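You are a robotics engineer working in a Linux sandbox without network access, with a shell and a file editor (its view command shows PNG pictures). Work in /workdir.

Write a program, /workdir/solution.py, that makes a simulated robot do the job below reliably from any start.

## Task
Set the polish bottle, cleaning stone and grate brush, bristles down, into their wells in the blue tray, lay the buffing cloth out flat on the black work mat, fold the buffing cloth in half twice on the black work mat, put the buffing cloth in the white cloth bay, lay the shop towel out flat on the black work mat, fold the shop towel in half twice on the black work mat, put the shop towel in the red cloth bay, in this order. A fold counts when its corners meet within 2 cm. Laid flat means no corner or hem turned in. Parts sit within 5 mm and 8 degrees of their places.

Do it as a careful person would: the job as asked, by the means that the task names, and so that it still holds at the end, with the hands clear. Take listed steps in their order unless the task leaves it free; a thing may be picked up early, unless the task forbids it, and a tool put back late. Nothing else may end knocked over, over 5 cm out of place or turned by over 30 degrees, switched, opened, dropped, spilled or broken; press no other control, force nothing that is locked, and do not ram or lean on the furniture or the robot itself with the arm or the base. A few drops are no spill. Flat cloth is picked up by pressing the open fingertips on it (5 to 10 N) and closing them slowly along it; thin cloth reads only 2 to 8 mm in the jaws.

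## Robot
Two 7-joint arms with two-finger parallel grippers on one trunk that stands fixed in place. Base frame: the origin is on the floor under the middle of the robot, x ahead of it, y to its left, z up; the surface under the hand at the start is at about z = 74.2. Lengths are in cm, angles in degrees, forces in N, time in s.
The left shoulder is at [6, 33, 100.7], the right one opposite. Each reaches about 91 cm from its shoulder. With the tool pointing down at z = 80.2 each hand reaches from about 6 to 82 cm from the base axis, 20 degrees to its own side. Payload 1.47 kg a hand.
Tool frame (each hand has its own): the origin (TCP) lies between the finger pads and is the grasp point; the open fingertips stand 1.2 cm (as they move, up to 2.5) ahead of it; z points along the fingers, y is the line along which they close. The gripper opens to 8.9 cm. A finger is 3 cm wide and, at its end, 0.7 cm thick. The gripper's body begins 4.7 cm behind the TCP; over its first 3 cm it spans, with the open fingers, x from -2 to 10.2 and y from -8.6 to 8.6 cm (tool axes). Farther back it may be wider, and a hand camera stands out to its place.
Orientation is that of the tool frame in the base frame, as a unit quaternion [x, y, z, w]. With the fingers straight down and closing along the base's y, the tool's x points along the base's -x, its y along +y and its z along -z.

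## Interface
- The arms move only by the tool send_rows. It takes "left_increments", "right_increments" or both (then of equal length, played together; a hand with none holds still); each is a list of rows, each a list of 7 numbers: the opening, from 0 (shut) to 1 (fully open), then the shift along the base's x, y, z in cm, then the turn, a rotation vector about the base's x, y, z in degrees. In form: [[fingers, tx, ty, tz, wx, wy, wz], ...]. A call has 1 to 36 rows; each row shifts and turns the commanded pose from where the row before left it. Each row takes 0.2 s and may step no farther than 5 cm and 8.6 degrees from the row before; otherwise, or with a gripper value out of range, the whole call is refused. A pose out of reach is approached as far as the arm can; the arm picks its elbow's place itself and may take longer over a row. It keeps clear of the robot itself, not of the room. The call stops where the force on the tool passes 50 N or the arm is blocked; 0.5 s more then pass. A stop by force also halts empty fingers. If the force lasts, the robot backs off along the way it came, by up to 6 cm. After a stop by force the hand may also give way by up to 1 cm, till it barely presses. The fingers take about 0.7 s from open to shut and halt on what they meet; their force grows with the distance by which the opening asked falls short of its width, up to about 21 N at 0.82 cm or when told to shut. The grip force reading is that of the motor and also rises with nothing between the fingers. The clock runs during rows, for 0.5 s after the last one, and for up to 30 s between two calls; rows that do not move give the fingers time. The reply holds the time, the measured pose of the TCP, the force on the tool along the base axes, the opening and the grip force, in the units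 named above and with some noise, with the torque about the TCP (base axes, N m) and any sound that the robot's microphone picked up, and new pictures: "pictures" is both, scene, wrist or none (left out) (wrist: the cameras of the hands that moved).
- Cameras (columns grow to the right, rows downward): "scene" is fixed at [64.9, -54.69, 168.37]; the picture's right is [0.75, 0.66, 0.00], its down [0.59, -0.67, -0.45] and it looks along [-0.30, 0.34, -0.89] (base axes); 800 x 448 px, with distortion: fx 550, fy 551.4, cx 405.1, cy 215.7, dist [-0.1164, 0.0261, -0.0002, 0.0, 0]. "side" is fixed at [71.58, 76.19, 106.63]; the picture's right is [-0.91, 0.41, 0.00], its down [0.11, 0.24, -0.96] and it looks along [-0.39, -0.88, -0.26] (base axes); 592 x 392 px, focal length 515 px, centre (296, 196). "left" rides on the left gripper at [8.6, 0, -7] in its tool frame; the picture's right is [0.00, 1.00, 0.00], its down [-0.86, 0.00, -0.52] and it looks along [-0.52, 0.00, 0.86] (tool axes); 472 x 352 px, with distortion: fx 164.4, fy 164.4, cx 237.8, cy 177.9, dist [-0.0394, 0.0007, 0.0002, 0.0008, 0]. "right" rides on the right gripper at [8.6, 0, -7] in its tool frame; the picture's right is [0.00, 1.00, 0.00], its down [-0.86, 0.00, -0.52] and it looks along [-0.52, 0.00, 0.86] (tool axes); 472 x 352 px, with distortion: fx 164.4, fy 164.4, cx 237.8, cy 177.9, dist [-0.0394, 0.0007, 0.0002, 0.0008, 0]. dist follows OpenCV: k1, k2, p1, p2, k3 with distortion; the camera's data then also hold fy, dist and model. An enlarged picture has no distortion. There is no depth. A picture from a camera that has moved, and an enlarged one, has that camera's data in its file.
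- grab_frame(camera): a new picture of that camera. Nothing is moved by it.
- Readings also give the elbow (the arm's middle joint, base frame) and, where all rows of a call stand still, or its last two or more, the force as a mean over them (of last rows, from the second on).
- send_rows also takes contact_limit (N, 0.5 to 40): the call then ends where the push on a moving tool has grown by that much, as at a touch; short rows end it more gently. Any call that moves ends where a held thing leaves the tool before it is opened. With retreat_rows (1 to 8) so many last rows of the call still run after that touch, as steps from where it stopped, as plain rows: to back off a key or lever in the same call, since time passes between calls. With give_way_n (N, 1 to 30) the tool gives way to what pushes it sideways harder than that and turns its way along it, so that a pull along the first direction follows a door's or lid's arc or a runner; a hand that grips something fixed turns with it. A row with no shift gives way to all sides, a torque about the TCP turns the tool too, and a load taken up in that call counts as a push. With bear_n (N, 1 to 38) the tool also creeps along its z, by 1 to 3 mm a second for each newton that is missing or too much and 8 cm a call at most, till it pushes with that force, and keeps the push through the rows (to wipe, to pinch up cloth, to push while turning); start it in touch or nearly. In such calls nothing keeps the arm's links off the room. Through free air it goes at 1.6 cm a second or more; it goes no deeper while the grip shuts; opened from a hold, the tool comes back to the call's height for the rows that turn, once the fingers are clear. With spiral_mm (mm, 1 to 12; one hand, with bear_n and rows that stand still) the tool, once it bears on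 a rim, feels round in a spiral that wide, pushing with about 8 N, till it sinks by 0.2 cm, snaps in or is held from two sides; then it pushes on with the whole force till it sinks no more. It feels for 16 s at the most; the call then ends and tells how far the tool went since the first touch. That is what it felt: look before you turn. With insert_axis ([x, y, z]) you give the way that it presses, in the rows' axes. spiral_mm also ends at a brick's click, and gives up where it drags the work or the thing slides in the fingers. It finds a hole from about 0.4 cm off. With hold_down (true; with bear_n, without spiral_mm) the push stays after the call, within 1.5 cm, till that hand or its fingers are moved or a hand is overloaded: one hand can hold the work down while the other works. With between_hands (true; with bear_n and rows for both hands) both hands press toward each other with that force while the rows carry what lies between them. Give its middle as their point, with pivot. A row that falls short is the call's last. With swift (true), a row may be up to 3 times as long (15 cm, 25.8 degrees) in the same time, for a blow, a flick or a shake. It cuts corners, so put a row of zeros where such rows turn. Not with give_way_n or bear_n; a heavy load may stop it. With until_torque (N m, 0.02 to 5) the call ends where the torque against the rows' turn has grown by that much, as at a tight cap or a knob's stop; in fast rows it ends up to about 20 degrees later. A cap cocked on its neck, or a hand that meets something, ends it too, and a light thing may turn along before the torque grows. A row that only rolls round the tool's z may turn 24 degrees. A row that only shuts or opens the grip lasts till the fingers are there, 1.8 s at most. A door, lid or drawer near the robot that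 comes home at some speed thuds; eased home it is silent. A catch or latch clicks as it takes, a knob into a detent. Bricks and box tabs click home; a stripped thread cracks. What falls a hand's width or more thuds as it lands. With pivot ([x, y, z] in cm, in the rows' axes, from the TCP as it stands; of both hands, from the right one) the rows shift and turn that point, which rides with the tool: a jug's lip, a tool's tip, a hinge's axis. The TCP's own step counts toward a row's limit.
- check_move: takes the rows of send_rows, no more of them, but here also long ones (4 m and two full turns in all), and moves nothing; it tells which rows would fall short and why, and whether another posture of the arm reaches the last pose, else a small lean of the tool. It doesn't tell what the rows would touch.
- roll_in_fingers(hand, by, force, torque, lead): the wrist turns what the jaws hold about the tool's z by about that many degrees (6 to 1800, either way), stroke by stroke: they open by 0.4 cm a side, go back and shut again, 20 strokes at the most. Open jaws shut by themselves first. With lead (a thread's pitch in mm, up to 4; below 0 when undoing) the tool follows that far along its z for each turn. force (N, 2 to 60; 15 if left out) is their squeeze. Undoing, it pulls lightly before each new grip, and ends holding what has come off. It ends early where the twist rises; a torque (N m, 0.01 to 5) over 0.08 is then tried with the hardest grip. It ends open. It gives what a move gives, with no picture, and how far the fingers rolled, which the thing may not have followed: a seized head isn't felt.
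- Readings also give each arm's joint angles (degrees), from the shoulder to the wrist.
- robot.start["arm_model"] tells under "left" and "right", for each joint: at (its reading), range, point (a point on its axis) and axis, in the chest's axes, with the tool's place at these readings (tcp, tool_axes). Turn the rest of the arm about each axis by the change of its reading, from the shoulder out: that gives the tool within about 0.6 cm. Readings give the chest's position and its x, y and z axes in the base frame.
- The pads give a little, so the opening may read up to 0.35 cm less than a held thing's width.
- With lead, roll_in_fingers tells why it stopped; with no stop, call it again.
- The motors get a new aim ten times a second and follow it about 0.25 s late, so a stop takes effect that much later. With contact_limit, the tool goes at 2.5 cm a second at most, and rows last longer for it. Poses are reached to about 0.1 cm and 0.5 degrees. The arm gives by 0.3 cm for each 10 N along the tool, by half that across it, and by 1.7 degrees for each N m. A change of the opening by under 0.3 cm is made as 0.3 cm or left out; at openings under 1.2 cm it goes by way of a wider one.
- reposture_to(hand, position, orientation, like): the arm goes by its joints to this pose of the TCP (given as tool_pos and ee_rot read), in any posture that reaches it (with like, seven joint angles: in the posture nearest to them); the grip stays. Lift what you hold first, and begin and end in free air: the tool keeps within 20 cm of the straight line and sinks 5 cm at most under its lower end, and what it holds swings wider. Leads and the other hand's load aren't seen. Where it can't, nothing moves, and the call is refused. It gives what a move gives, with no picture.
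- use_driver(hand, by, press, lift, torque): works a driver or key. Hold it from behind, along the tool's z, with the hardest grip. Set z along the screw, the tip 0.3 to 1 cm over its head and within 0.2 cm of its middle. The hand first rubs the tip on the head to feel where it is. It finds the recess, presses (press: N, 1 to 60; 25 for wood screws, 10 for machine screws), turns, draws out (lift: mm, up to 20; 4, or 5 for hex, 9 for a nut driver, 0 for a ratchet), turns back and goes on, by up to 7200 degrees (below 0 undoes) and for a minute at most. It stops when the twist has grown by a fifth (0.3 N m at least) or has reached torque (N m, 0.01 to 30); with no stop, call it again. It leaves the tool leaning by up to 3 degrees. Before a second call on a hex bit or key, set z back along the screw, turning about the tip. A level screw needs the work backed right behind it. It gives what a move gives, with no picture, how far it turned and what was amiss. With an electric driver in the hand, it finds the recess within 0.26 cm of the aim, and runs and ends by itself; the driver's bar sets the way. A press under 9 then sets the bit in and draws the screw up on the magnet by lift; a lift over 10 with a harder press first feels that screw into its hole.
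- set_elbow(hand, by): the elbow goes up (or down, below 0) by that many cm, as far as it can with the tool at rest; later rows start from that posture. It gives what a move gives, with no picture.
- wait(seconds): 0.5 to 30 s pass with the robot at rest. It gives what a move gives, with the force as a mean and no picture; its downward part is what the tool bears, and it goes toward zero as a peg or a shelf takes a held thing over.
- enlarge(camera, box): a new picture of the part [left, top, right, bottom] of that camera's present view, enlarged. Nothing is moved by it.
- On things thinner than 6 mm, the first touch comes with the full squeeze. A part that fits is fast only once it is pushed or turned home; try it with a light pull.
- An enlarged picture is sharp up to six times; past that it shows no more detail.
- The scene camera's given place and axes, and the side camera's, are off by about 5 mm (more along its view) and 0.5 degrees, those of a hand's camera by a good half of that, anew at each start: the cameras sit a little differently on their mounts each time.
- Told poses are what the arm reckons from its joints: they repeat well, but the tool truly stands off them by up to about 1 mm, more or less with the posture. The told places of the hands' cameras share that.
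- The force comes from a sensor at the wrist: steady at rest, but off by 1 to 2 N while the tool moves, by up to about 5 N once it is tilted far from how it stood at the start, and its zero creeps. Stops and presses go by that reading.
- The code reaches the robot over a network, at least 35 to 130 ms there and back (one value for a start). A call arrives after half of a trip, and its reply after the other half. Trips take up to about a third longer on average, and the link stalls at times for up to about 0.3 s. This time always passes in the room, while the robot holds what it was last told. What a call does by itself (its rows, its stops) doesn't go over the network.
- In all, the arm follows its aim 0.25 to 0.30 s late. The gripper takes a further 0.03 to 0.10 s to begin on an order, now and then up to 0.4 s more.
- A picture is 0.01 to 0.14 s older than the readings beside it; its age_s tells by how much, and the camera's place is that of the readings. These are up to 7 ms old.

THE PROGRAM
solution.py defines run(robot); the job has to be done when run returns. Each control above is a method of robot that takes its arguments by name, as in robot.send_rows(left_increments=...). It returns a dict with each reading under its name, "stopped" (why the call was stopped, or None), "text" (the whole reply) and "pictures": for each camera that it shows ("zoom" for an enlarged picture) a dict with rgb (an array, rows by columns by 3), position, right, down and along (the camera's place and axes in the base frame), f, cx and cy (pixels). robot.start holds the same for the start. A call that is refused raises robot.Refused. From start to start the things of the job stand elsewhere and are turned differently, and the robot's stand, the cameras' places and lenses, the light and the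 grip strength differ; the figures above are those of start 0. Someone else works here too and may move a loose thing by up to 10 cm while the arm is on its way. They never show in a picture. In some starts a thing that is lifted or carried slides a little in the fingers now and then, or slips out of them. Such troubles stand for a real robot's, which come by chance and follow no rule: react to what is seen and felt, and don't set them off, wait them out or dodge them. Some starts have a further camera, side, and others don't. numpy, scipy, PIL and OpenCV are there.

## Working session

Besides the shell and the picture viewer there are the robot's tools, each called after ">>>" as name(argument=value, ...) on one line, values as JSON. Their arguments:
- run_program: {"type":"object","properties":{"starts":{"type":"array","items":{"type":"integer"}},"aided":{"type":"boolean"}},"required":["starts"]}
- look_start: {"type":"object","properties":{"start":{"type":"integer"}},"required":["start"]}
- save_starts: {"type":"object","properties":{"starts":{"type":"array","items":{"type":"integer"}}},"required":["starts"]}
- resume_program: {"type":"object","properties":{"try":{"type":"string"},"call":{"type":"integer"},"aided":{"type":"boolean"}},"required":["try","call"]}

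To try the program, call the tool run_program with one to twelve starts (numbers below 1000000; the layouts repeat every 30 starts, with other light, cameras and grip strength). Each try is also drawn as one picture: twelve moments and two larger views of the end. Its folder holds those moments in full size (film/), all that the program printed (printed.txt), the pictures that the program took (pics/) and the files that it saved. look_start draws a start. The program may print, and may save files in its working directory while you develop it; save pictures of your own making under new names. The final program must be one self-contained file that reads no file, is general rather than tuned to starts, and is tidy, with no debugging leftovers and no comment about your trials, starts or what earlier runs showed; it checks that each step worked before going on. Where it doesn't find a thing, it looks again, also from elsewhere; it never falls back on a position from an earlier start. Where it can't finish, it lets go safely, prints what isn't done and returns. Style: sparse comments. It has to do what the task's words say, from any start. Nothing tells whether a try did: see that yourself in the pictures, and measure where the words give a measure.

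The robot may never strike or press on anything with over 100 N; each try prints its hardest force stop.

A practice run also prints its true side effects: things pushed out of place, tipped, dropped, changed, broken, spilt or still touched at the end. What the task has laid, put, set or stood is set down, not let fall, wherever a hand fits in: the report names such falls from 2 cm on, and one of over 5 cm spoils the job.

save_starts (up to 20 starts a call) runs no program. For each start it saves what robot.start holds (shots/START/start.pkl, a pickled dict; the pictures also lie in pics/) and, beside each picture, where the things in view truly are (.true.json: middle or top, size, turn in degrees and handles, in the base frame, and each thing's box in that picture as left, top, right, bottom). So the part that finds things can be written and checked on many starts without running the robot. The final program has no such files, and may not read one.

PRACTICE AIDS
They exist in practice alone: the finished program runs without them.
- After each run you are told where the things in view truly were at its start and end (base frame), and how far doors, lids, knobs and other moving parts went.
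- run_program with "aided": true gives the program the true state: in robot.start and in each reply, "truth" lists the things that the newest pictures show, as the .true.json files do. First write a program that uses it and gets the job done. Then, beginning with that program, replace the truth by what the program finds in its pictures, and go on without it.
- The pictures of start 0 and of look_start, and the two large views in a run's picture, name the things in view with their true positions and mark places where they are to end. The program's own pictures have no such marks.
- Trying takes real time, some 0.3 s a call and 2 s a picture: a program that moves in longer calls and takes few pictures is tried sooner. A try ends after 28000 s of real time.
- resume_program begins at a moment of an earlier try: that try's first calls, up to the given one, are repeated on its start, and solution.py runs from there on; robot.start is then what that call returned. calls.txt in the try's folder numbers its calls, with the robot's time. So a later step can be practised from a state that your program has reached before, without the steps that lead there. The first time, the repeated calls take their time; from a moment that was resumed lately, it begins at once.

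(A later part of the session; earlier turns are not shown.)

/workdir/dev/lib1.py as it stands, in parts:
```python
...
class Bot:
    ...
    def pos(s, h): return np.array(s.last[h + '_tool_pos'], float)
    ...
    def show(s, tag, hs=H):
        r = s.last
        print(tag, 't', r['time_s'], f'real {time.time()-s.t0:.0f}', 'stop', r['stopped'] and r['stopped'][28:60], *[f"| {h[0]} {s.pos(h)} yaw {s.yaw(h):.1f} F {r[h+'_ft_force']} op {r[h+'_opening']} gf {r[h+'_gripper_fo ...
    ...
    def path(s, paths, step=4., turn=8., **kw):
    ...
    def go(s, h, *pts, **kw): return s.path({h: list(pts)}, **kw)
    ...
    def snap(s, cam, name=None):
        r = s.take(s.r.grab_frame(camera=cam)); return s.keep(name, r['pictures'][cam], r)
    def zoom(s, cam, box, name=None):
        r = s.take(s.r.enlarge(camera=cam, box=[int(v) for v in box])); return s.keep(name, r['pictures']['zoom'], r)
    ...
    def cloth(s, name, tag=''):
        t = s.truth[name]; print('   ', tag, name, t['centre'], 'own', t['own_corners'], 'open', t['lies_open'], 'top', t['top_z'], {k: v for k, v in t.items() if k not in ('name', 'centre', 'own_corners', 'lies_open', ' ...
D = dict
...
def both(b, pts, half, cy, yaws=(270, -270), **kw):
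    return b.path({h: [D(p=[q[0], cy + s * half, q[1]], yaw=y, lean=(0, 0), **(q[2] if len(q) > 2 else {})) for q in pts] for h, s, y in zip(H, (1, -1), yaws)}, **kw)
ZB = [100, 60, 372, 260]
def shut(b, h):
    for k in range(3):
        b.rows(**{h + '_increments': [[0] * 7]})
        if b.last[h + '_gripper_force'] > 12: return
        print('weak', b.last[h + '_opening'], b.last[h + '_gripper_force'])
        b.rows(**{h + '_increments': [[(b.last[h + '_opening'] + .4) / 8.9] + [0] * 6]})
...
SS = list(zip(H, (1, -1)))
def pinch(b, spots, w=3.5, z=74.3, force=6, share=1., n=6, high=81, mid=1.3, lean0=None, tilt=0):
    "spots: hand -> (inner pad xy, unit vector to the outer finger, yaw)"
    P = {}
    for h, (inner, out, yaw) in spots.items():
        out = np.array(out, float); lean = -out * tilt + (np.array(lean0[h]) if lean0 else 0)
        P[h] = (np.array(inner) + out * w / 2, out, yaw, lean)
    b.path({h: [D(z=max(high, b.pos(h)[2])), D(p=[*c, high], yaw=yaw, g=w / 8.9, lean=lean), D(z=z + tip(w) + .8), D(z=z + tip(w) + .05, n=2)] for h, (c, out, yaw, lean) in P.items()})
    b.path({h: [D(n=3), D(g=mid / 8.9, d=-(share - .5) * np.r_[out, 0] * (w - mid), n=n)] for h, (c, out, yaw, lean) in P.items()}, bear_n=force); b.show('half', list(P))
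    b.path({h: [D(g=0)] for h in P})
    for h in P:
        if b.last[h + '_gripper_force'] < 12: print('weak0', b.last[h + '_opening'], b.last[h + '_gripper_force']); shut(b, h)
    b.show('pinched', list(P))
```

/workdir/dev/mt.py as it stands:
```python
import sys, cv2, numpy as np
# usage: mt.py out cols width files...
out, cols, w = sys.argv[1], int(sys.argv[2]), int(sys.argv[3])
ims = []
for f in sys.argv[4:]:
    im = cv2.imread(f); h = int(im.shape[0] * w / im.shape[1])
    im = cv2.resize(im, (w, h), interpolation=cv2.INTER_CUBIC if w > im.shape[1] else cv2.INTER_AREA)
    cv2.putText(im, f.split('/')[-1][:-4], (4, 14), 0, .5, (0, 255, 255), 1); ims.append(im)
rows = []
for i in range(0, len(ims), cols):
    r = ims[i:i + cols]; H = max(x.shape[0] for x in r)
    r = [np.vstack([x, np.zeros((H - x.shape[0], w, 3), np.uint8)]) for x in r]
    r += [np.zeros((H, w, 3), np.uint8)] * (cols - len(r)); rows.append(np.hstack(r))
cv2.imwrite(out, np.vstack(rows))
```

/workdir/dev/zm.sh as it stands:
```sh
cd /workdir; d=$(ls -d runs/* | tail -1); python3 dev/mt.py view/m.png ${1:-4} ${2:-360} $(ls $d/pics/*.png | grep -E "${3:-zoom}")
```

>>> resume_program(try="runs/004_start8", call=22, aided=true)

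```text
start 8: the program ran to its end; ended at 88 s after 31 calls; force stops 0; side effects: none; picture: runs/018_start8/film.png
truly, at the start (base frame, cm): polish bottle middle [54.2, -4.1, 80.1], turned 105.0 degrees; cleaning stone middle [52.4, -17.3, 76.3], turned -41.0 degrees; grate brush middle [35.8, -12.0, 76.1], turned 14.0 degrees; buffing cloth middle [37.0, 22.6, 74.6], its own corners [[26.5, 36.2, 74.1], [28.3, 9.6, 74.1], [46.9, 9.1, 74.1], [46.5, 35.3, 74.1]], 62% lying open; black work mat top [45.6, -11.1, 74.2], turned -90.0 degrees; white cloth bay top [36.6, -45.3, 74.3], turned -90.0 degrees; shop towel middle [62.3, 23.3, 74.9], its own corners [[54.3, 36.2, 74.1], [50.6, 10.3, 74.2], [72.7, 11.2, 74.1], [72.6, 36.9, 74.1]], 61% lying open; red cloth bay top [54.6, -45.3, 74.3], turned -90.0 degrees; care kit tray middle [45.6, -42.1, 75.5], turned -90.0 degrees
truly, at the end (base frame, cm): polish bottle middle [32.7, -32.6, 80.3], turned 105.0 degrees; cleaning stone middle [41.6, -32.6, 76.5], turned -89.0 degrees; grate brush middle [54.8, -32.6, 76.4], turned 90.0 degrees; buffing cloth middle [44.7, -10.9, 74.4], its own corners [[30.9, 3.8, 74.3], [30.8, -24.3, 74.3], [58.6, -24.2, 74.3], [58.5, 2.0, 74.3]], 96% lying open; black work mat top [45.6, -11.1, 74.2], turned -90.0 degrees; white cloth bay top [36.6, -45.3, 74.3], turned -90.0 degrees; shop towel middle [62.3, 23.3, 74.9], its own corners [[54.3, 36.2, 74.1], [50.6, 10.3, 74.2], [72.7, 11.2, 74.1], [72.6, 36.9, 74.1]], 61% lying open; red cloth bay top [54.6, -45.3, 74.3], turned -90.0 degrees; care kit tray middle [45.6, -42.1, 75.5], turned -90.0 degrees
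     buffing cloth [37.0, 22.6, 74.6] own [[26.5, 36.2, 74.1], [28.3, 9.6, 74.1], [46.9, 9.1, 74.1], [46.5, 35.3, 74.1]] open 0.62 top 76.9 {}
half t 57.8 real 14 stop None | l [45.54 31.44 76.61] yaw 181.0 F [0.0, 1.8, 5.8] op 1.2 gf 0.1 | r [45.9  13.04 76.62] yaw -179.3 F [-0.2, -1.3, 5.6] op 1.17 gf 0.2
weak0 0.31 2.4
weak 0.31 2.5
weak0 0.23 3.0
weak 0.23 3.3
pinched t 70.4 real 45 stop None | l [45.47 31.36 76.62] yaw 180.9 F [0.4, 0.6, -0.1] op 0.21 gf 17.7 | r [45.87 13.02 76.62] yaw -179.3 F [0.4, 0.0, -0.2] op 0.21 gf 18.7
9.172180765772119
up t 72.9 real 53 stop None | l [ 34.83  31.36 104.18] yaw 180.0 F [0.0, 0.2, 0.1] op 0.21 gf 17.4 | r [ 34.78  12.99 104.06] yaw -179.8 F [0.5, 0.1, -0.8] op 0.21 gf 18.1
     buffing cloth [31.5, 22.5, 91.7] own [[31.5, 37.0, 78.3], [30.0, 9.3, 78.9], [35.9, 12.8, 100.2], [36.0, 31.5, 100.3]] open 0.21 top 102.9 {}
carried t 76.0 real 61 stop None | l [ 31.52  -1.97 104.52] yaw 180.1 F [0.1, 0.4, 0.0] op 0.21 gf 17.3 | r [ 31.59 -20.28 104.49] yaw -180.2 F [0.4, 0.0, -0.3] op 0.21 gf 18.5
     buffing cloth [28.8, -10.8, 92.0] own [[28.9, 3.6, 78.6], [26.8, -24.0, 79.3], [32.7, -20.5, 100.6], [32.7, -1.8, 100.7]] open 0.2 top 103.3 {}
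laid t 80.8 real 73 stop None | l [57.05 -1.95 78.6 ] yaw 180.0 F [-0.1, 0.4, 0.7] op 0.21 gf 17.4 | r [ 56.97 -20.28  78.59] yaw -180.2 F [0.5, -0.3, 0.0] op 0.21 gf 18.4
     buffing cloth [44.4, -11.0, 74.7] own [[30.7, 3.8, 74.3], [30.3, -24.3, 74.3], [58.1, -20.7, 74.7], [58.2, -1.6, 74.8]] open 0.89 top 77.4 {}
landed t 82.3 real 77 stop None | l [57.44 -2.53 76.9 ] yaw 180.0 F [0.2, 0.3, 0.1] op 0.21 gf 17.3 | r [ 57.44 -19.69  76.9 ] yaw -179.7 F [0.3, -0.1, -0.2] op 0.21 gf 19.2
     buffing cloth [44.6, -11.0, 74.5] own [[31.1, 3.9, 74.3], [30.8, -24.3, 74.3], [58.5, -21.1, 74.3], [58.6, -1.2, 74.3]] open 0.87 top 76.2 {}
open t 84.3 real 83 stop None | l [57.39 -0.26 76.74] yaw 179.9 F [-0.2, -1.6, 2.6] op 3.72 gf 0.1 | r [ 57.53 -21.89  76.76] yaw -179.5 F [0.5, 1.6, 2.3] op 3.69 gf 0.1
     buffing cloth [44.7, -10.9, 74.4] own [[30.9, 3.8, 74.3], [30.8, -24.3, 74.3], [58.6, -24.2, 74.2], [58.6, 2.1, 74.2]] open 0.95 top 75.5 {}
     buffing cloth [44.7, -10.9, 74.4] own [[30.9, 3.8, 74.3], [30.8, -24.3, 74.3], [58.6, -24.2, 74.3], [58.5, 2.0, 74.3]] open 0.96 top 75.6 {}
```

```bash
sh /workdir/dev/zm.sh 4 360 "0(2[3-9]|[3-9].)_"; cat $(ls -d /workdir/runs/* | tail -1)/printed.txt | head -12 | cut -c1-250
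```

```text
     buffing cloth [37.0, 22.6, 74.6] own [[26.5, 36.2, 74.1], [28.3, 9.6, 74.1], [46.9, 9.1, 74.1], [46.5, 35.3, 74.1]] open 0.62 top 76.9 {}
half t 57.8 real 14 stop None | l [45.54 31.44 76.61] yaw 181.0 F [0.0, 1.8, 5.8] op 1.2 gf 0.1 | r [45.9  13.04 76.62] yaw -179.3 F [-0.2, -1.3, 5.6] op 1.17 gf 0.2
weak0 0.31 2.4
weak 0.31 2.5
weak0 0.23 3.0
weak 0.23 3.3
pinched t 70.4 real 45 stop None | l [45.47 31.36 76.62] yaw 180.9 F [0.4, 0.6, -0.1] op 0.21 gf 17.7 | r [45.87 13.02 76.62] yaw -179.3 F [0.4, 0.0, -0.2] op 0.21 gf 18.7
9.172180765772119
up t 72.9 real 53 stop None | l [ 34.83  31.36 104.18] yaw 180.0 F [0.0, 0.2, 0.1] op 0.21 gf 17.4 | r [ 34.78  12.99 104.06] yaw -179.8 F [0.5, 0.1, -0.8] op 0.21 gf 18.1
     buffing cloth [31.5, 22.5, 91.7] own [[31.5, 37.0, 78.3], [30.0, 9.3, 78.9], [35.9, 12.8, 100.2], [36.0, 31.5, 100.3]] open 0.21 top 102.9 {}
carried t 76.0 real 61 stop None | l [ 31.52  -1.97 104.52] yaw 180.1 F [0.1, 0.4, 0.0] op 0.21 gf 17.3 | r [ 31.59 -20.28 104.49] yaw -180.2 F [0.4, 0.0, -0.3] op 0.21 gf 18.5
     buffing cloth [28.8, -10.8, 92.0] own [[28.9, 3.6, 78.6], [26.8, -24.0, 79.3], [32.7, -20.5, 100.6], [32.7, -1.8, 100.7]] open 0.2 top 103.3 {}
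```

View /workdir/view/m.png

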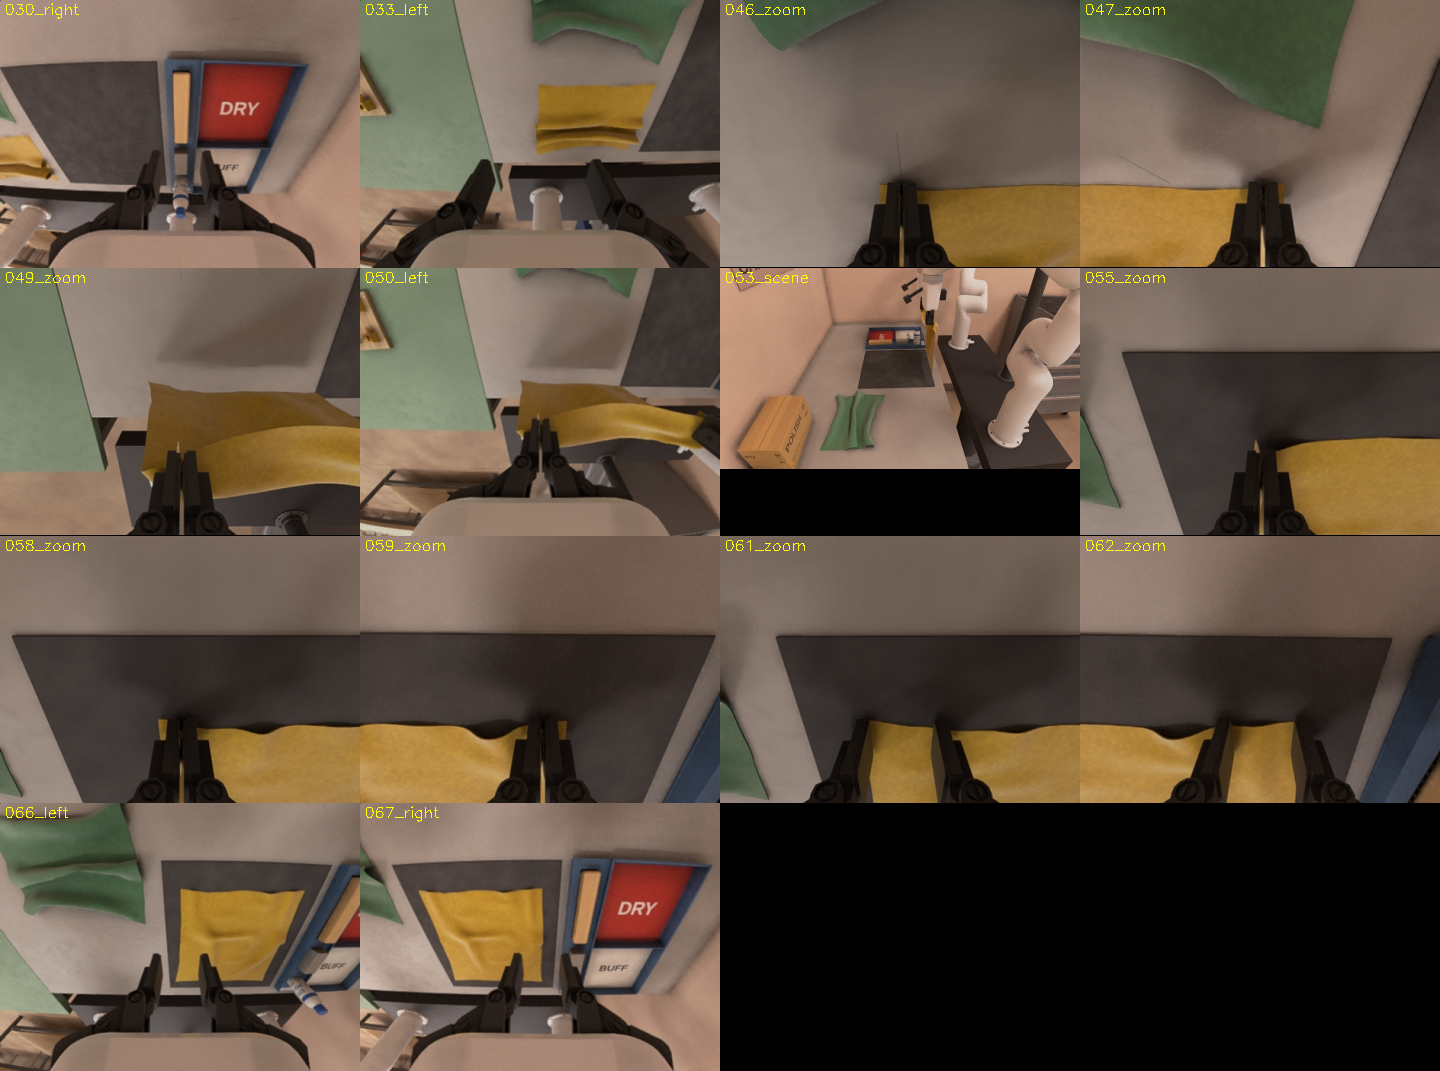

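```bash
cd /workdir; python3 - <<'EOF'
s=open('dev/lib1.py').read()
s=s.replace("def pinch(b, spots, w=3.5, z=74.3, force=6, share=1., n=6, high=81, mid=1.3,","def pinch(b, spots, w=3.5, z=74.3, force=6, share=1., n=6, high=81, mid=.7,")
s=s.replace("""        if b.last[h + '_gripper_force'] < 12: print('weak0', b.last[h + '_opening'], b.last[h + '_gripper_force']); shut(b, h)
""","""        if b.last[h + '_gripper_force'] < 9:
            print('weak0', b.last[h + '_opening'], b.last[h + '_gripper_force']); b.go(h, D(g=(b.last[h + '_opening'] + .4) / 8.9)); b.go(h, D(g=0))
""")
open('dev/lib1.py','w').write(s)
EOF
cat > dev/e14.py <<'EOF'
def run(robot):
    b = Bot(robot); N = 'buffing cloth'; Y = (270, -270); mx, my = 45.6, -11.1
    both(b, [(48, 92)], 13, my, Y); b.snap('left'); b.cloth(N)
    c = np.array(b.truth[N]['own_corners'])[:, :2]; L = (c[0] + c[3]) / 2; R = (c[1] + c[2]) / 2; w = 3.5
    pinch(b, {'left': (L + [-w / 2, -1.6], (1, 0), 270), 'right': (R + [-w / 2, 1.6], (1, 0), -270)}, share=.5, w=w); b.zoom('left', ZB); b.zoom('right', ZB)
    half = np.linalg.norm(b.pos('left') - b.pos('right')) / 2; cy = (b.pos('left') + b.pos('right'))[1] / 2; print(half); x = L[0]
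    both(b, [(x, 91)], half, cy, Y, step=2); b.show('up')
    for k in range(8):
        half += .15; both(b, [(x, 91, D(n=2))], half, cy, Y); F = (b.last['right_ft_force'][1] - b.last['left_ft_force'][1]) / 2; print(half, F)
        if F > .8: break
    b.zoom('left', ZB); b.snap('scene'); b.cloth(N)
    both(b, [(39, 91, D(n=6)), (39, 91, D(n=3))], half, cy, Y); b.cloth(N)
    pts = [(39.5, 89.3, 0), (42, 86, 10), (47, 81, 25), (51.5, 77.2, 35)]
    b.path({h: [D(p=[q[0], cy + s * half, q[1]], lean=(-q[2], 0)) for q in pts] for h, s in SS}, step=1.5); b.show('laid'); b.zoom('left', ZB); b.cloth(N)
    b.path({h: [D(g=1.6 / 8.9, d=[.6, 0, .3], n=2), D(d=[3, 0, 1.5], n=3)] for h, s in SS}); b.show('open'); b.zoom('left', ZB); b.zoom('right', ZB); b.cloth(N)
    b.path({h: [D(d=[0, 0, 3])] for h in H}); both(b, [(48, 90)], 13, my, Y); b.snap('left'); b.snap('right'); b.cloth(N)
EOF
cat dev/lib1.py dev/e14.py > solution.py; tail -1 runs/018_start8/calls.txt
```

```text
53 88.4 s grab_frame
```

>>> resume_program(try="runs/018_start8", call=53, aided=true)

```text
start 8: the program ran to its end; ended at 125 s after 30 calls; force stops 0; side effects: none; picture: runs/019_start8/film.png
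truly, at the start (base frame, cm): polish bottle middle [54.2, -4.1, 80.1], turned 105.0 degrees; cleaning stone middle [52.4, -17.3, 76.3], turned -41.0 degrees; grate brush middle [35.8, -12.0, 76.1], turned 14.0 degrees; buffing cloth middle [37.0, 22.6, 74.6], its own corners [[26.5, 36.2, 74.1], [28.3, 9.6, 74.1], [46.9, 9.1, 74.1], [46.5, 35.3, 74.1]], 62% lying open; black work mat top [45.6, -11.1, 74.2], turned -90.0 degrees; white cloth bay top [36.6, -45.3, 74.3], turned -90.0 degrees; shop towel middle [62.3, 23.3, 74.9], its own corners [[54.3, 36.2, 74.1], [50.6, 10.3, 74.2], [72.7, 11.2, 74.1], [72.6, 36.9, 74.1]], 61% lying open; red cloth bay top [54.6, -45.3, 74.3], turned -90.0 degrees; care kit tray middle [45.6, -42.1, 75.5], turned -90.0 degrees
truly, at the end (base frame, cm): polish bottle middle [32.7, -32.6, 80.3], turned 105.0 degrees; cleaning stone middle [41.6, -32.6, 76.5], turned -89.0 degrees; grate brush middle [54.8, -32.6, 76.4], turned 90.0 degrees; buffing cloth middle [43.9, -5.5, 75.4], its own corners [[40.4, 5.7, 74.3], [31.4, -15.4, 74.3], [56.3, -13.6, 74.3], [39.8, 3.4, 74.4]], 52% lying open; black work mat top [45.6, -11.1, 74.2], turned -90.0 degrees; white cloth bay top [36.6, -45.3, 74.3], turned -90.0 degrees; shop towel middle [62.3, 23.3, 74.9], its own corners [[54.3, 36.2, 74.1], [50.6, 10.3, 74.2], [72.7, 11.2, 74.1], [72.6, 36.9, 74.1]], 61% lying open; red cloth bay top [54.6, -45.3, 74.3], turned -90.0 degrees; care kit tray middle [45.6, -42.1, 75.5], turned -90.0 degrees
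     buffing cloth [44.7, -10.9, 74.4] own [[30.9, 3.8, 74.3], [30.8, -24.3, 74.3], [58.6, -24.2, 74.3], [58.5, 2.0, 74.3]] open 0.96 top 75.6 {}
half t 96.2 real 16 stop None | l [44.81  1.17 76.8 ] yaw 269.8 F [-0.9, 0.3, 6.3] op 0.68 gf 3.0 | r [ 44.75 -22.58  76.82] yaw -270.0 F [-1.6, -0.2, 6.1] op 0.52 gf 1.2
weak0 0.68 3.1
pinched t 104.4 real 46 stop None | l [44.79  1.2  76.8 ] yaw 269.8 F [0.1, 0.2, 0.1] op 0.21 gf 22.4 | r [ 44.74 -22.61  76.75] yaw -270.1 F [0.5, -0.1, 4.0] op 0.0 gf 16.1
11.905052498834266
up t 105.6 real 50 stop ): the held thing left the tool; | l [44.66  1.35 80.52] yaw 269.8 F [-0.2, 0.4, -0.6] op 0.21 gf 21.8 | r [ 44.7  -22.6   80.67] yaw -270.0 F [0.3, -0.2, 0.0] op 0.0 gf 16.3
12.055052498834266 -0.30000000000000004
12.205052498834267 -0.05
12.355052498834267 -0.15
12.505052498834267 -0.25
12.655052498834268 -0.30000000000000004
12.805052498834268 -0.25
12.955052498834268 -0.15000000000000002
13.105052498834269 -0.1
     buffing cloth [44.8, -6.5, 78.8] own [[46.9, 6.8, 76.5], [31.4, -15.4, 74.3], [57.2, -18.0, 74.3], [44.7, 4.2, 76.3]] open 0.52 top 89.7 {}
     buffing cloth [41.8, -5.6, 78.6] own [[41.7, 7.3, 76.9], [31.4, -15.4, 74.3], [56.3, -13.6, 74.3], [38.0, 4.7, 76.5]] open 0.46 top 89.6 {}
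laid t 120.8 real 98 stop None | l [51.44  2.37 77.32] yaw 269.7 F [0.6, -0.7, 0.5] op 0.21 gf 21.9 | r [ 51.36 -23.83  77.14] yaw -269.5 F [0.0, -0.2, 0.1] op 0.0 gf 15.8
     buffing cloth [43.9, -5.5, 75.5] own [[40.4, 5.7, 74.3], [31.4, -15.4, 74.3], [56.3, -13.6, 74.3], [39.8, 3.4, 74.5]] open 0.51 top 79.0 {}
open t 122.5 real 101 stop None | l [55.04  2.33 79.14] yaw 269.7 F [0.5, -0.3, 0.2] op 1.61 gf 0.1 | r [ 55.01 -23.81  78.98] yaw -269.5 F [0.0, 0.0, -0.1] op 1.61 gf 0.1
     buffing cloth [43.9, -5.5, 75.4] own [[40.4, 5.7, 74.3], [31.4, -15.4, 74.3], [56.3, -13.6, 74.3], [39.8, 3.4, 74.4]] open 0.52 top 79.0 {}
     buffing cloth [43.9, -5.5, 75.4] own [[40.4, 5.7, 74.3], [31.4, -15.4, 74.3], [56.3, -13.6, 74.3], [39.8, 3.4, 74.4]] open 0.52 top 79.0 {}
```

```bash
cd /workdir; d=$(ls -d runs/* | tail -1); python3 dev/mt.py view/m.png 4 360 $(ls $d/pics/*.png | tail -10)
```

```text
(no output)
```

View /workdir/view/m.png

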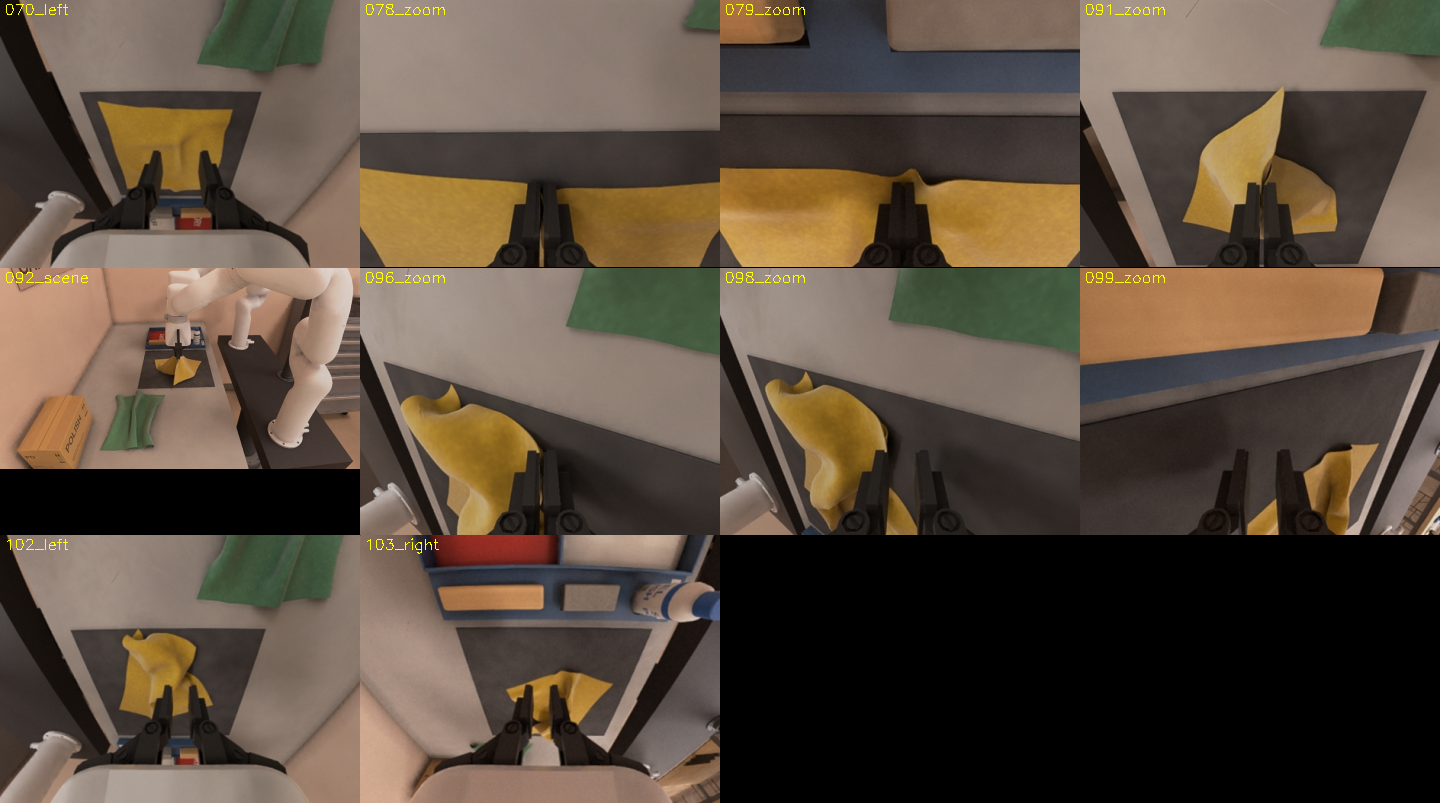

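```bash
cd /workdir; python3 - <<'EOF'
s=open('dev/e14.py').read()
s=s.replace("w = 3.5","w = 4.6").replace("share=.5, w=w); b.zoom('left', ZB); b.zoom('right', ZB)","share=.5, w=w, n=9)\n    if min(b.last[h + '_opening'] for h in H) < .1: return")
s=s.replace("(x, 91","(x, 90.3").replace("(39, 91","(39, 90.3").replace("(39.5, 89.3, 0), (42, 86, 10), (47, 81, 25), (51.5, 77.2, 35)","(39.5, 88.6, 0), (42, 85.6, 10), (47, 80.7, 25), (51, 77.2, 35)")
open('dev/e14.py','w').write(s)
EOF
cat dev/lib1.py dev/e14.py > solution.py
```

```text
(no output)
```

>>> resume_program(try="runs/018_start8", call=53, aided=true)

```text
start 8: the program ran to its end; ended at 117 s after 24 calls; force stops 0; side effects: none; picture: runs/020_start8/film.png
truly, at the start (base frame, cm): polish bottle middle [54.2, -4.1, 80.1], turned 105.0 degrees; cleaning stone middle [52.4, -17.3, 76.3], turned -41.0 degrees; grate brush middle [35.8, -12.0, 76.1], turned 14.0 degrees; buffing cloth middle [37.0, 22.6, 74.6], its own corners [[26.5, 36.2, 74.1], [28.3, 9.6, 74.1], [46.9, 9.1, 74.1], [46.5, 35.3, 74.1]], 62% lying open; black work mat top [45.6, -11.1, 74.2], turned -90.0 degrees; white cloth bay top [36.6, -45.3, 74.3], turned -90.0 degrees; shop towel middle [62.3, 23.3, 74.9], its own corners [[54.3, 36.2, 74.1], [50.6, 10.3, 74.2], [72.7, 11.2, 74.1], [72.6, 36.9, 74.1]], 61% lying open; red cloth bay top [54.6, -45.3, 74.3], turned -90.0 degrees; care kit tray middle [45.6, -42.1, 75.5], turned -90.0 degrees
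truly, at the end (base frame, cm): polish bottle middle [32.7, -32.6, 80.3], turned 105.0 degrees; cleaning stone middle [41.6, -32.6, 76.5], turned -89.0 degrees; grate brush middle [54.8, -32.6, 76.4], turned 90.0 degrees; buffing cloth middle [44.4, -11.0, 74.7], its own corners [[37.6, 3.5, 74.3], [38.6, -24.3, 74.3], [41.4, -24.7, 74.3], [39.9, 2.1, 74.3]], 49% lying open; black work mat top [45.6, -11.1, 74.2], turned -90.0 degrees; white cloth bay top [36.6, -45.3, 74.3], turned -90.0 degrees; shop towel middle [62.3, 23.3, 74.9], its own corners [[54.3, 36.2, 74.1], [50.6, 10.3, 74.2], [72.7, 11.2, 74.1], [72.6, 36.9, 74.1]], 61% lying open; red cloth bay top [54.6, -45.3, 74.3], turned -90.0 degrees; care kit tray middle [45.6, -42.1, 75.5], turned -90.0 degrees
     buffing cloth [44.7, -10.9, 74.4] own [[30.9, 3.8, 74.3], [30.8, -24.3, 74.3], [58.6, -24.2, 74.3], [58.5, 2.0, 74.3]] open 0.96 top 75.6 {}
half t 96.8 real 18 stop None | l [44.77  1.15 76.81] yaw 269.9 F [-0.9, 0.9, 5.3] op 0.65 gf 1.0 | r [ 44.73 -22.64  76.81] yaw -270.2 F [-1.4, -0.1, 5.2] op 0.57 gf 2.0
pinched t 97.8 real 21 stop None | l [44.79  1.14 76.78] yaw 269.9 F [-1.0, 1.0, 5.0] op 0.21 gf 20.6 | r [ 44.65 -22.64  76.79] yaw -270.2 F [-1.4, -0.4, 5.2] op 0.21 gf 21.6
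11.890207105008727
up t 99.8 real 29 stop None | l [44.64  1.26 90.08] yaw 270.0 F [-0.1, 0.4, 0.1] op 0.21 gf 19.8 | r [ 44.7  -22.65  90.11] yaw -269.8 F [0.5, 0.1, -0.2] op 0.21 gf 21.9
12.040207105008728 -0.3
12.190207105008728 -0.15
12.340207105008728 -0.2
12.490207105008729 -0.15
12.640207105008729 -0.1
12.79020710500873 1.85
     buffing cloth [44.8, -11.0, 82.1] own [[44.2, 3.6, 75.3], [44.0, -24.4, 75.3], [44.4, -24.4, 75.5], [45.1, 2.1, 75.3]] open 0.07 top 89.2 {}
     buffing cloth [39.1, -11.0, 82.1] own [[38.2, 3.7, 75.3], [38.3, -24.3, 75.2], [38.7, -24.3, 75.5], [39.1, 2.1, 75.2]] open 0.07 top 89.1 {}
laid t 111.9 real 82 stop None | l [51.02  2.02 77.16] yaw 270.0 F [0.4, -3.8, 0.2] op 0.21 gf 20.1 | r [ 50.99 -23.56  77.17] yaw -270.1 F [0.2, 2.8, -0.1] op 0.21 gf 21.8
     buffing cloth [44.4, -11.0, 74.9] own [[38.8, 3.6, 74.3], [39.3, -24.3, 74.3], [41.5, -24.7, 74.3], [39.9, 2.1, 74.3]] open 0.45 top 76.4 {}
open t 113.5 real 89 stop None | l [54.64  2.03 78.97] yaw 270.1 F [0.4, -0.7, 0.5] op 1.56 gf 0.2 | r [ 54.54 -23.74  78.89] yaw -270.0 F [-0.2, -0.1, 0.0] op 1.61 gf 0.1
     buffing cloth [44.4, -11.0, 74.7] own [[37.6, 3.5, 74.3], [38.6, -24.3, 74.3], [41.4, -24.7, 74.3], [39.9, 2.1, 74.3]] open 0.49 top 76.2 {}
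     buffing cloth [44.4, -11.0, 74.7] own [[37.6, 3.5, 74.3], [38.6, -24.3, 74.3], [41.4, -24.7, 74.3], [39.9, 2.1, 74.3]] open 0.49 top 76.2 {}
```

```bash
cd /workdir; d=$(ls -d runs/* | tail -1); python3 dev/mt.py view/m.png 4 360 $(ls $d/pics/*.png | tail -7)
```

```text
(no output)
```

View /workdir/view/m.png

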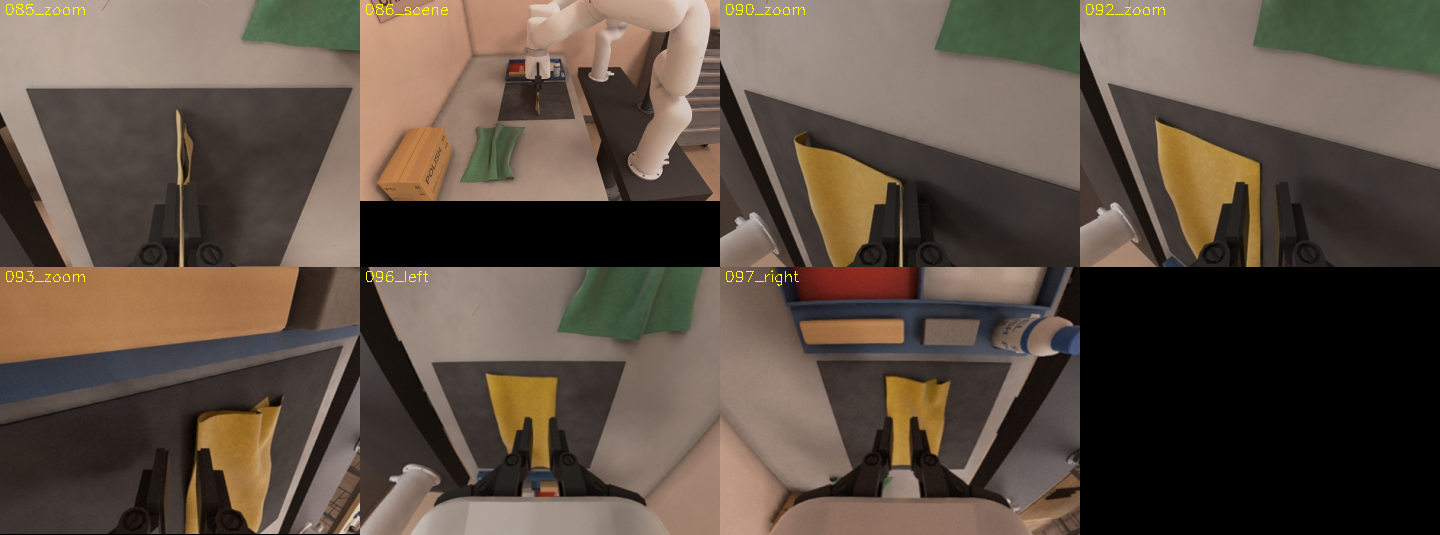

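```bash
cd /workdir; cat >> dev/lib1.py <<'EOF'
def taut(b, most=2.5, back=.25):
    u = b.pos('left') - b.pos('right'); d0 = np.linalg.norm(u); u /= d0
    b.path({h: [D(d=s * u * most / 2, n=int(most / .25))] for h, s in SS}, contact_limit=2); b.show('taut')
    F = (np.array(b.last['right_ft_force']) - b.last['left_ft_force']) @ u / 2
    b.path({h: [D(d=-s * u * max(0, F - .5) * .04, n=2)] for h, s in SS}); b.show('eased')
    d = np.linalg.norm(b.pos('left') - b.pos('right')); print('span', d0, d); return d / 2
def lay_flat(b, N, mx, my):
    Y = (180, -180); w = 4.2; m = 1.1
    b.path({h: [D(z=96)] for h in H}); both(b, [(42, 96)], 13, 22, Y); b.snap('left'); b.cloth(N)
    c = np.array(b.truth[N]['own_corners'])[:, :2]; u = (c[3] - c[2]) / np.linalg.norm(c[3] - c[2]); o = np.array([u[1], -u[0]]); a = np.degrees(np.arctan2(-u[0], u[1]))
    pinch(b, {'left': (c[3] - (w + m) * u - 1.2 * o, u, 180 + a), 'right': (c[2] + (w + m) * u - 1.2 * o, -u, -180 + a)}, z=74.1, w=w, n=8)
    if min(b.last[h + '_opening'] for h in H) < .1: return
    half = np.linalg.norm(b.pos('left') - b.pos('right')) / 2; cy = (b.pos('left') + b.pos('right'))[1] / 2
    both(b, [(45, 80)], half, cy, Y); half = taut(b)
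    both(b, [(43, 86), (35, 104)], half, cy, Y); b.cloth(N)
    both(b, [(mx - 15, 103), (mx - 15, 103, D(n=3))], half, my, Y); b.snap('scene'); b.cloth(N)
    both(b, [(mx - 11.5, 99.5), (mx + 7, 81.5), (mx + 12, 78.4)], half, my, Y, step=2); b.show('laid')
    both(b, [(mx + 12.6, 76.9, D(n=4))], half - .5, my, Y, step=2)
    b.path({h: [D(n=1), D(g=(w + .3) / 8.9, d=[0, s * (.55 + (w + .1) / 2), 0], n=7)] for h, s in SS}, bear_n=3); b.show('open')
    b.path({h: [D(d=[0, 0, 3])] for h in H}); both(b, [(mx + 4, 92)], 13, my, Y); b.snap('left'); b.cloth(N)
    return True
def fold1(b, N, mx, my):
    Y = (270, -270); w = 4.6
    both(b, [(mx, 88)], 13, my, Y)
    c = np.array(b.truth[N]['own_corners'])[:, :2]; L = (c[0] + c[3]) / 2; R = (c[1] + c[2]) / 2
    pinch(b, {'left': (L + [-w / 2, -1.6], (1, 0), 270), 'right': (R + [-w / 2, 1.6], (1, 0), -270)}, share=.5, w=w, n=9)
    if min(b.last[h + '_opening'] for h in H) < .1: return
    half = np.linalg.norm(b.pos('left') - b.pos('right')) / 2; cy = (b.pos('left') + b.pos('right'))[1] / 2; x = L[0]
    both(b, [(x, 79)], half, cy, Y); half = taut(b)
    both(b, [(x, 91), (mx - 13, 94, D(n=6)), (mx - 13, 90.3, D(n=4))], half, cy, Y, step=3); b.snap('scene'); b.cloth(N)
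    pts = [(mx - 8, 88.2, 0), (mx - 4, 85, 10), (mx + 2, 80.5, 25), (mx + 6.5, 77.2, 35)]
    b.path({h: [D(p=[q[0], cy + s * half, q[1]], lean=(-q[2], 0)) for q in pts] for h, s in SS}, step=1.5); b.show('laid')
    b.path({h: [D(g=1.6 / 8.9, d=[.6, 0, .3], n=2), D(d=[3, 0, 1.5], n=3)] for h, s in SS})
    b.path({h: [D(d=[0, 0, 3])] for h in H}); both(b, [(mx + 2, 88)], 11, my, Y); b.snap('left'); b.snap('right'); b.cloth(N)
    return True
EOF
cat > dev/e15.py <<'EOF'
def run(robot):
    b = Bot(robot); N = 'buffing cloth'; mx, my = 45.6, -11.1
    lay_flat(b, N, mx, my) and fold1(b, N, mx, my)
EOF
cat dev/lib1.py dev/e15.py > solution.py; cat > dev/last.sh <<'EOF'
cd /workdir; d=$(ls -d runs/* | tail -1); python3 dev/mt.py view/m.png ${2:-4} ${3:-360} $(ls $d/pics/*.png | tail -$1); tail -1 $d/calls.txt
EOF
```

```text
(no output)
```

>>> resume_program(try="runs/004_start8", call=22, aided=true)

```text
start 8: the program ran to its end; ended at 120 s after 35 calls; force stops 0; side effects: none; picture: runs/021_start8/film.png
truly, at the start (base frame, cm): polish bottle middle [54.2, -4.1, 80.1], turned 105.0 degrees; cleaning stone middle [52.4, -17.3, 76.3], turned -41.0 degrees; grate brush middle [35.8, -12.0, 76.1], turned 14.0 degrees; buffing cloth middle [37.0, 22.6, 74.6], its own corners [[26.5, 36.2, 74.1], [28.3, 9.6, 74.1], [46.9, 9.1, 74.1], [46.5, 35.3, 74.1]], 62% lying open; black work mat top [45.6, -11.1, 74.2], turned -90.0 degrees; white cloth bay top [36.6, -45.3, 74.3], turned -90.0 degrees; shop towel middle [62.3, 23.3, 74.9], its own corners [[54.3, 36.2, 74.1], [50.6, 10.3, 74.2], [72.7, 11.2, 74.1], [72.6, 36.9, 74.1]], 61% lying open; red cloth bay top [54.6, -45.3, 74.3], turned -90.0 degrees; care kit tray middle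 [45.6, -42.1, 75.5], turned -90.0 degrees
truly, at the end (base frame, cm): polish bottle middle [32.7, -32.6, 80.3], turned 105.0 degrees; cleaning stone middle [41.6, -32.6, 76.5], turned -89.0 degrees; grate brush middle [54.8, -32.6, 76.4], turned 90.0 degrees; buffing cloth middle [44.9, -10.0, 74.3], its own corners [[39.5, 5.2, 74.3], [38.2, -22.8, 74.7], [38.2, -24.2, 74.3], [37.6, 2.5, 75.1]], 57% lying open; black work mat top [45.6, -11.1, 74.2], turned -90.0 degrees; white cloth bay top [36.6, -45.3, 74.3], turned -90.0 degrees; shop towel middle [62.3, 23.3, 74.9], its own corners [[54.3, 36.2, 74.1], [50.6, 10.3, 74.2], [72.7, 11.2, 74.1], [72.6, 36.9, 74.1]], 61% lying open; red cloth bay top [54.6, -45.3, 74.3], turned -90.0 degrees; care kit tray middle [45.6, -42.1, 75.5], turned -90.0 degrees
 14.08 76.59] yaw -179.0 F [0.5, -1.0, 5.6] op 0.21 gf 21.3
taut t 62.2 real 41 stop d): the force on the tool change | l [44.81 31.35 79.78] yaw 180.1 F [0.7, -1.3, 0.1] op 0.21 gf 21.4 | r [44.77 13.03 79.56] yaw -180.1 F [0.2, 1.6, -0.2] op 0.21 gf 22.1
eased t 63.2 real 45 stop None | l [44.82 31.34 79.78] yaw 180.0 F [0.5, -1.0, -0.1] op 0.21 gf 21.9 | r [44.88 13.03 79.57] yaw -180.1 F [0.2, 1.1, -0.2] op 0.21 gf 21.8
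span 16.430161289530908 18.311302520574557
     buffing cloth [32.0, 23.2, 92.0] own [[29.3, 37.3, 78.5], [30.2, 10.3, 78.8], [36.1, 12.7, 100.2], [35.5, 31.8, 98.9]] open 0.19 top 102.8 {}
     buffing cloth [27.7, -10.1, 91.0] own [[25.9, 4.3, 77.7], [26.1, -23.1, 77.8], [31.7, -20.6, 99.2], [31.3, -1.6, 98.1]] open 0.19 top 101.9 {}
laid t 72.7 real 83 stop None | l [57.62 -1.95 78.46] yaw 180.0 F [-0.1, -1.1, 0.2] op 0.21 gf 21.8 | r [ 57.62 -20.27  78.4 ] yaw -179.7 F [0.2, 1.6, -0.4] op 0.21 gf 21.8
open t 76.3 real 96 stop None | l [58.16  0.32 76.68] yaw 179.9 F [-0.2, -1.3, 2.1] op 4.47 gf 0.2 | r [ 58.17 -22.39  76.92] yaw -180.0 F [0.3, 2.1, 0.0] op 4.55 gf 0.7
     buffing cloth [45.3, -10.0, 74.3] own [[31.0, 4.4, 74.3], [31.3, -23.5, 74.3], [59.2, -22.4, 74.3], [57.2, 2.6, 74.3]] open 0.98 top 75.7 {}
half t 90.1 real 124 stop None | l [44.14  1.74 76.79] yaw 269.9 F [-2.0, -0.2, 4.8] op 0.47 gf 1.5 | r [ 45.23 -21.37  76.79] yaw -270.2 F [-1.9, 0.1, 6.4] op 0.44 gf 3.2
weak0 0.44 2.7
pinched t 102.7 real 162 stop None | l [44.14  1.72 76.78] yaw 269.8 F [-1.9, 0.7, 5.8] op 0.21 gf 21.7 | r [ 45.28 -21.38  76.79] yaw -270.2 F [0.5, 0.2, 1.6] op 0.21 gf 9.7
taut t 105.7 real 175 stop : the force on the tool changed  | l [44.08  2.45 78.76] yaw 269.9 F [0.0, -0.8, 0.0] op 0.21 gf 21.5 | r [ 44.03 -21.94  78.83] yaw -270.2 F [0.3, 1.2, -0.2] op 0.21 gf 9.1
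eased t 106.7 real 178 stop None | l [44.08  2.44 78.76] yaw 269.9 F [-0.1, -0.7, 0.0] op 0.21 gf 21.7 | r [ 44.04 -21.93  78.83] yaw -270.2 F [0.3, 1.2, 0.0] op 0.21 gf 9.9
span 23.290042936843204 24.370133360324477
     buffing cloth [32.7, -10.0, 81.9] own [[31.4, 5.1, 76.6], [31.5, -22.8, 75.3], [32.5, -23.5, 75.1], [31.7, 2.2, 74.8]] open 0.09 top 89.0 {}
laid t 114.4 real 214 stop None | l [52.07  2.31 77.19] yaw 270.3 F [0.4, -1.0, 0.0] op 0.21 gf 21.9 | r [ 52.12 -21.96  77.21] yaw -269.7 F [0.3, 0.3, -0.1] op 0.21 gf 9.3
     buffing cloth [44.9, -10.0, 74.3] own [[39.5, 5.2, 74.3], [38.2, -22.8, 74.7], [38.2, -24.2, 74.3], [37.6, 2.5, 75.1]] open 0.57 top 75.5 {}
```

```bash
sh /workdir/dev/last.sh 4 2 600
```

```text
57 119.5 s grab_frame
```

View /workdir/view/m.png

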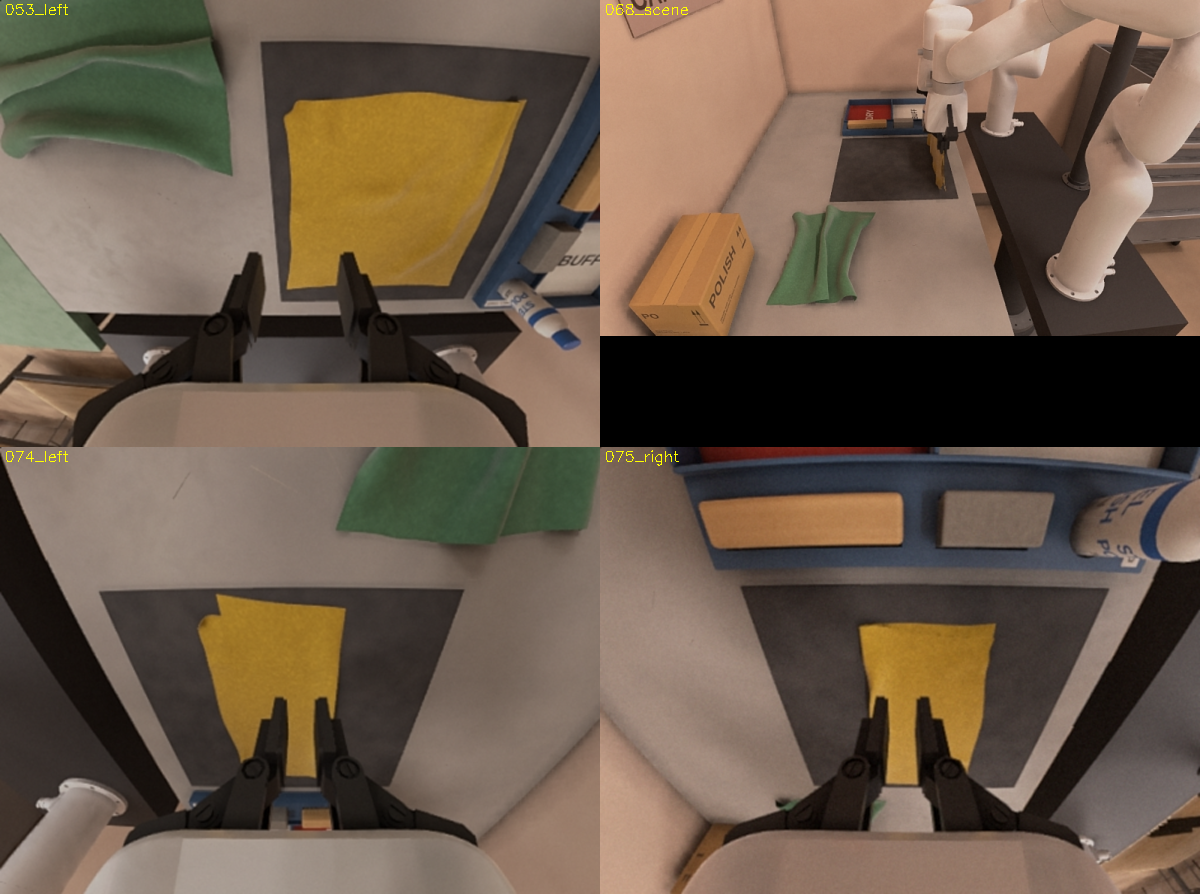

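```bash
cd /workdir; head -5 runs/021_start8/printed.txt | cut -c1-250; cat runs/021_start8/calls.txt | sed -n 22,45p | tr '\n' ';'; cat > dev/e16.py <<'EOF'
def run(robot):
    b = Bot(robot); N = 'buffing cloth'
    b.snap('left'); c = np.array(b.truth[N]['own_corners'])
    b.go('left', D(p=[c[3][0] - 6, c[3][1] - 1, 81], yaw=180, g=1))
    b.zoom('left', [150, 20, 322, 150]); b.go('left', D(p=[c[3][0] - 1, c[3][1] + 6, 81], yaw=90, g=1)); b.zoom('left', [150, 20, 322, 150])
    b.go('left', D(z=90)); b.zoom('left', [60, 0, 412, 260])
EOF
cat dev/lib1.py dev/e16.py > solution.py
```

```text
     buffing cloth [37.0, 22.6, 74.6] own [[26.5, 36.2, 74.1], [28.3, 9.6, 74.1], [46.9, 9.1, 74.1], [46.5, 35.3, 74.1]] open 0.62 top 76.9 {}
half t 57.2 real 21 stop None | l [45.47 30.35 76.58] yaw 180.7 F [0.6, 2.0, 5.0] op 0.6 gf 1.5 | r [45.76 14.05 76.61] yaw -179.1 F [0.5, -1.6, 5.9] op 0.57 gf 1.3
pinched t 58.2 real 25 stop None | l [45.48 30.34 76.56] yaw 180.7 F [0.5, 1.0, 5.4] op 0.21 gf 20.8 | r [45.76 14.08 76.59] yaw -179.0 F [0.5, -1.0, 5.6] op 0.21 gf 21.3
taut t 62.2 real 41 stop d): the force on the tool change | l [44.81 31.35 79.78] yaw 180.1 F [0.7, -1.3, 0.1] op 0.21 gf 21.4 | r [44.77 13.03 79.56] yaw -180.1 F [0.2, 1.6, -0.2] op 0.21 gf 22.1
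eased t 63.2 real 45 stop None | l [44.82 31.34 79.78] yaw 180.0 F [0.5, -1.0, -0.1] op 0.21 gf 21.9 | r [44.88 13.03 79.57] yaw -180.1 F [0.2, 1.1, -0.2] op 0.21 gf 21.8
22 48.2 s grab_frame;23 49.2 s send_rows;24 52.2 s send_rows;25 52.2 s grab_frame;26 54.4 s send_rows;27 57.2 s send_rows;28 58.2 s send_rows;29 59.4 s send_rows;30 62.2 s send_rows;31 63.2 s send_rows;32 65.2 s send_rows;33 68.2 s send_rows;34 68.3 s grab_frame;35 72.7 s send_rows;36 74.1 s send_rows;37 76.3 s send_rows;38 77.2 s send_rows;39 79.4 s send_rows;40 79.5 s grab_frame;41 82.5 s send_rows;42 85.1 s send_rows;43 90.1 s send_rows;44 95.7 s send_rows;45 97.1 s send_rows;
```

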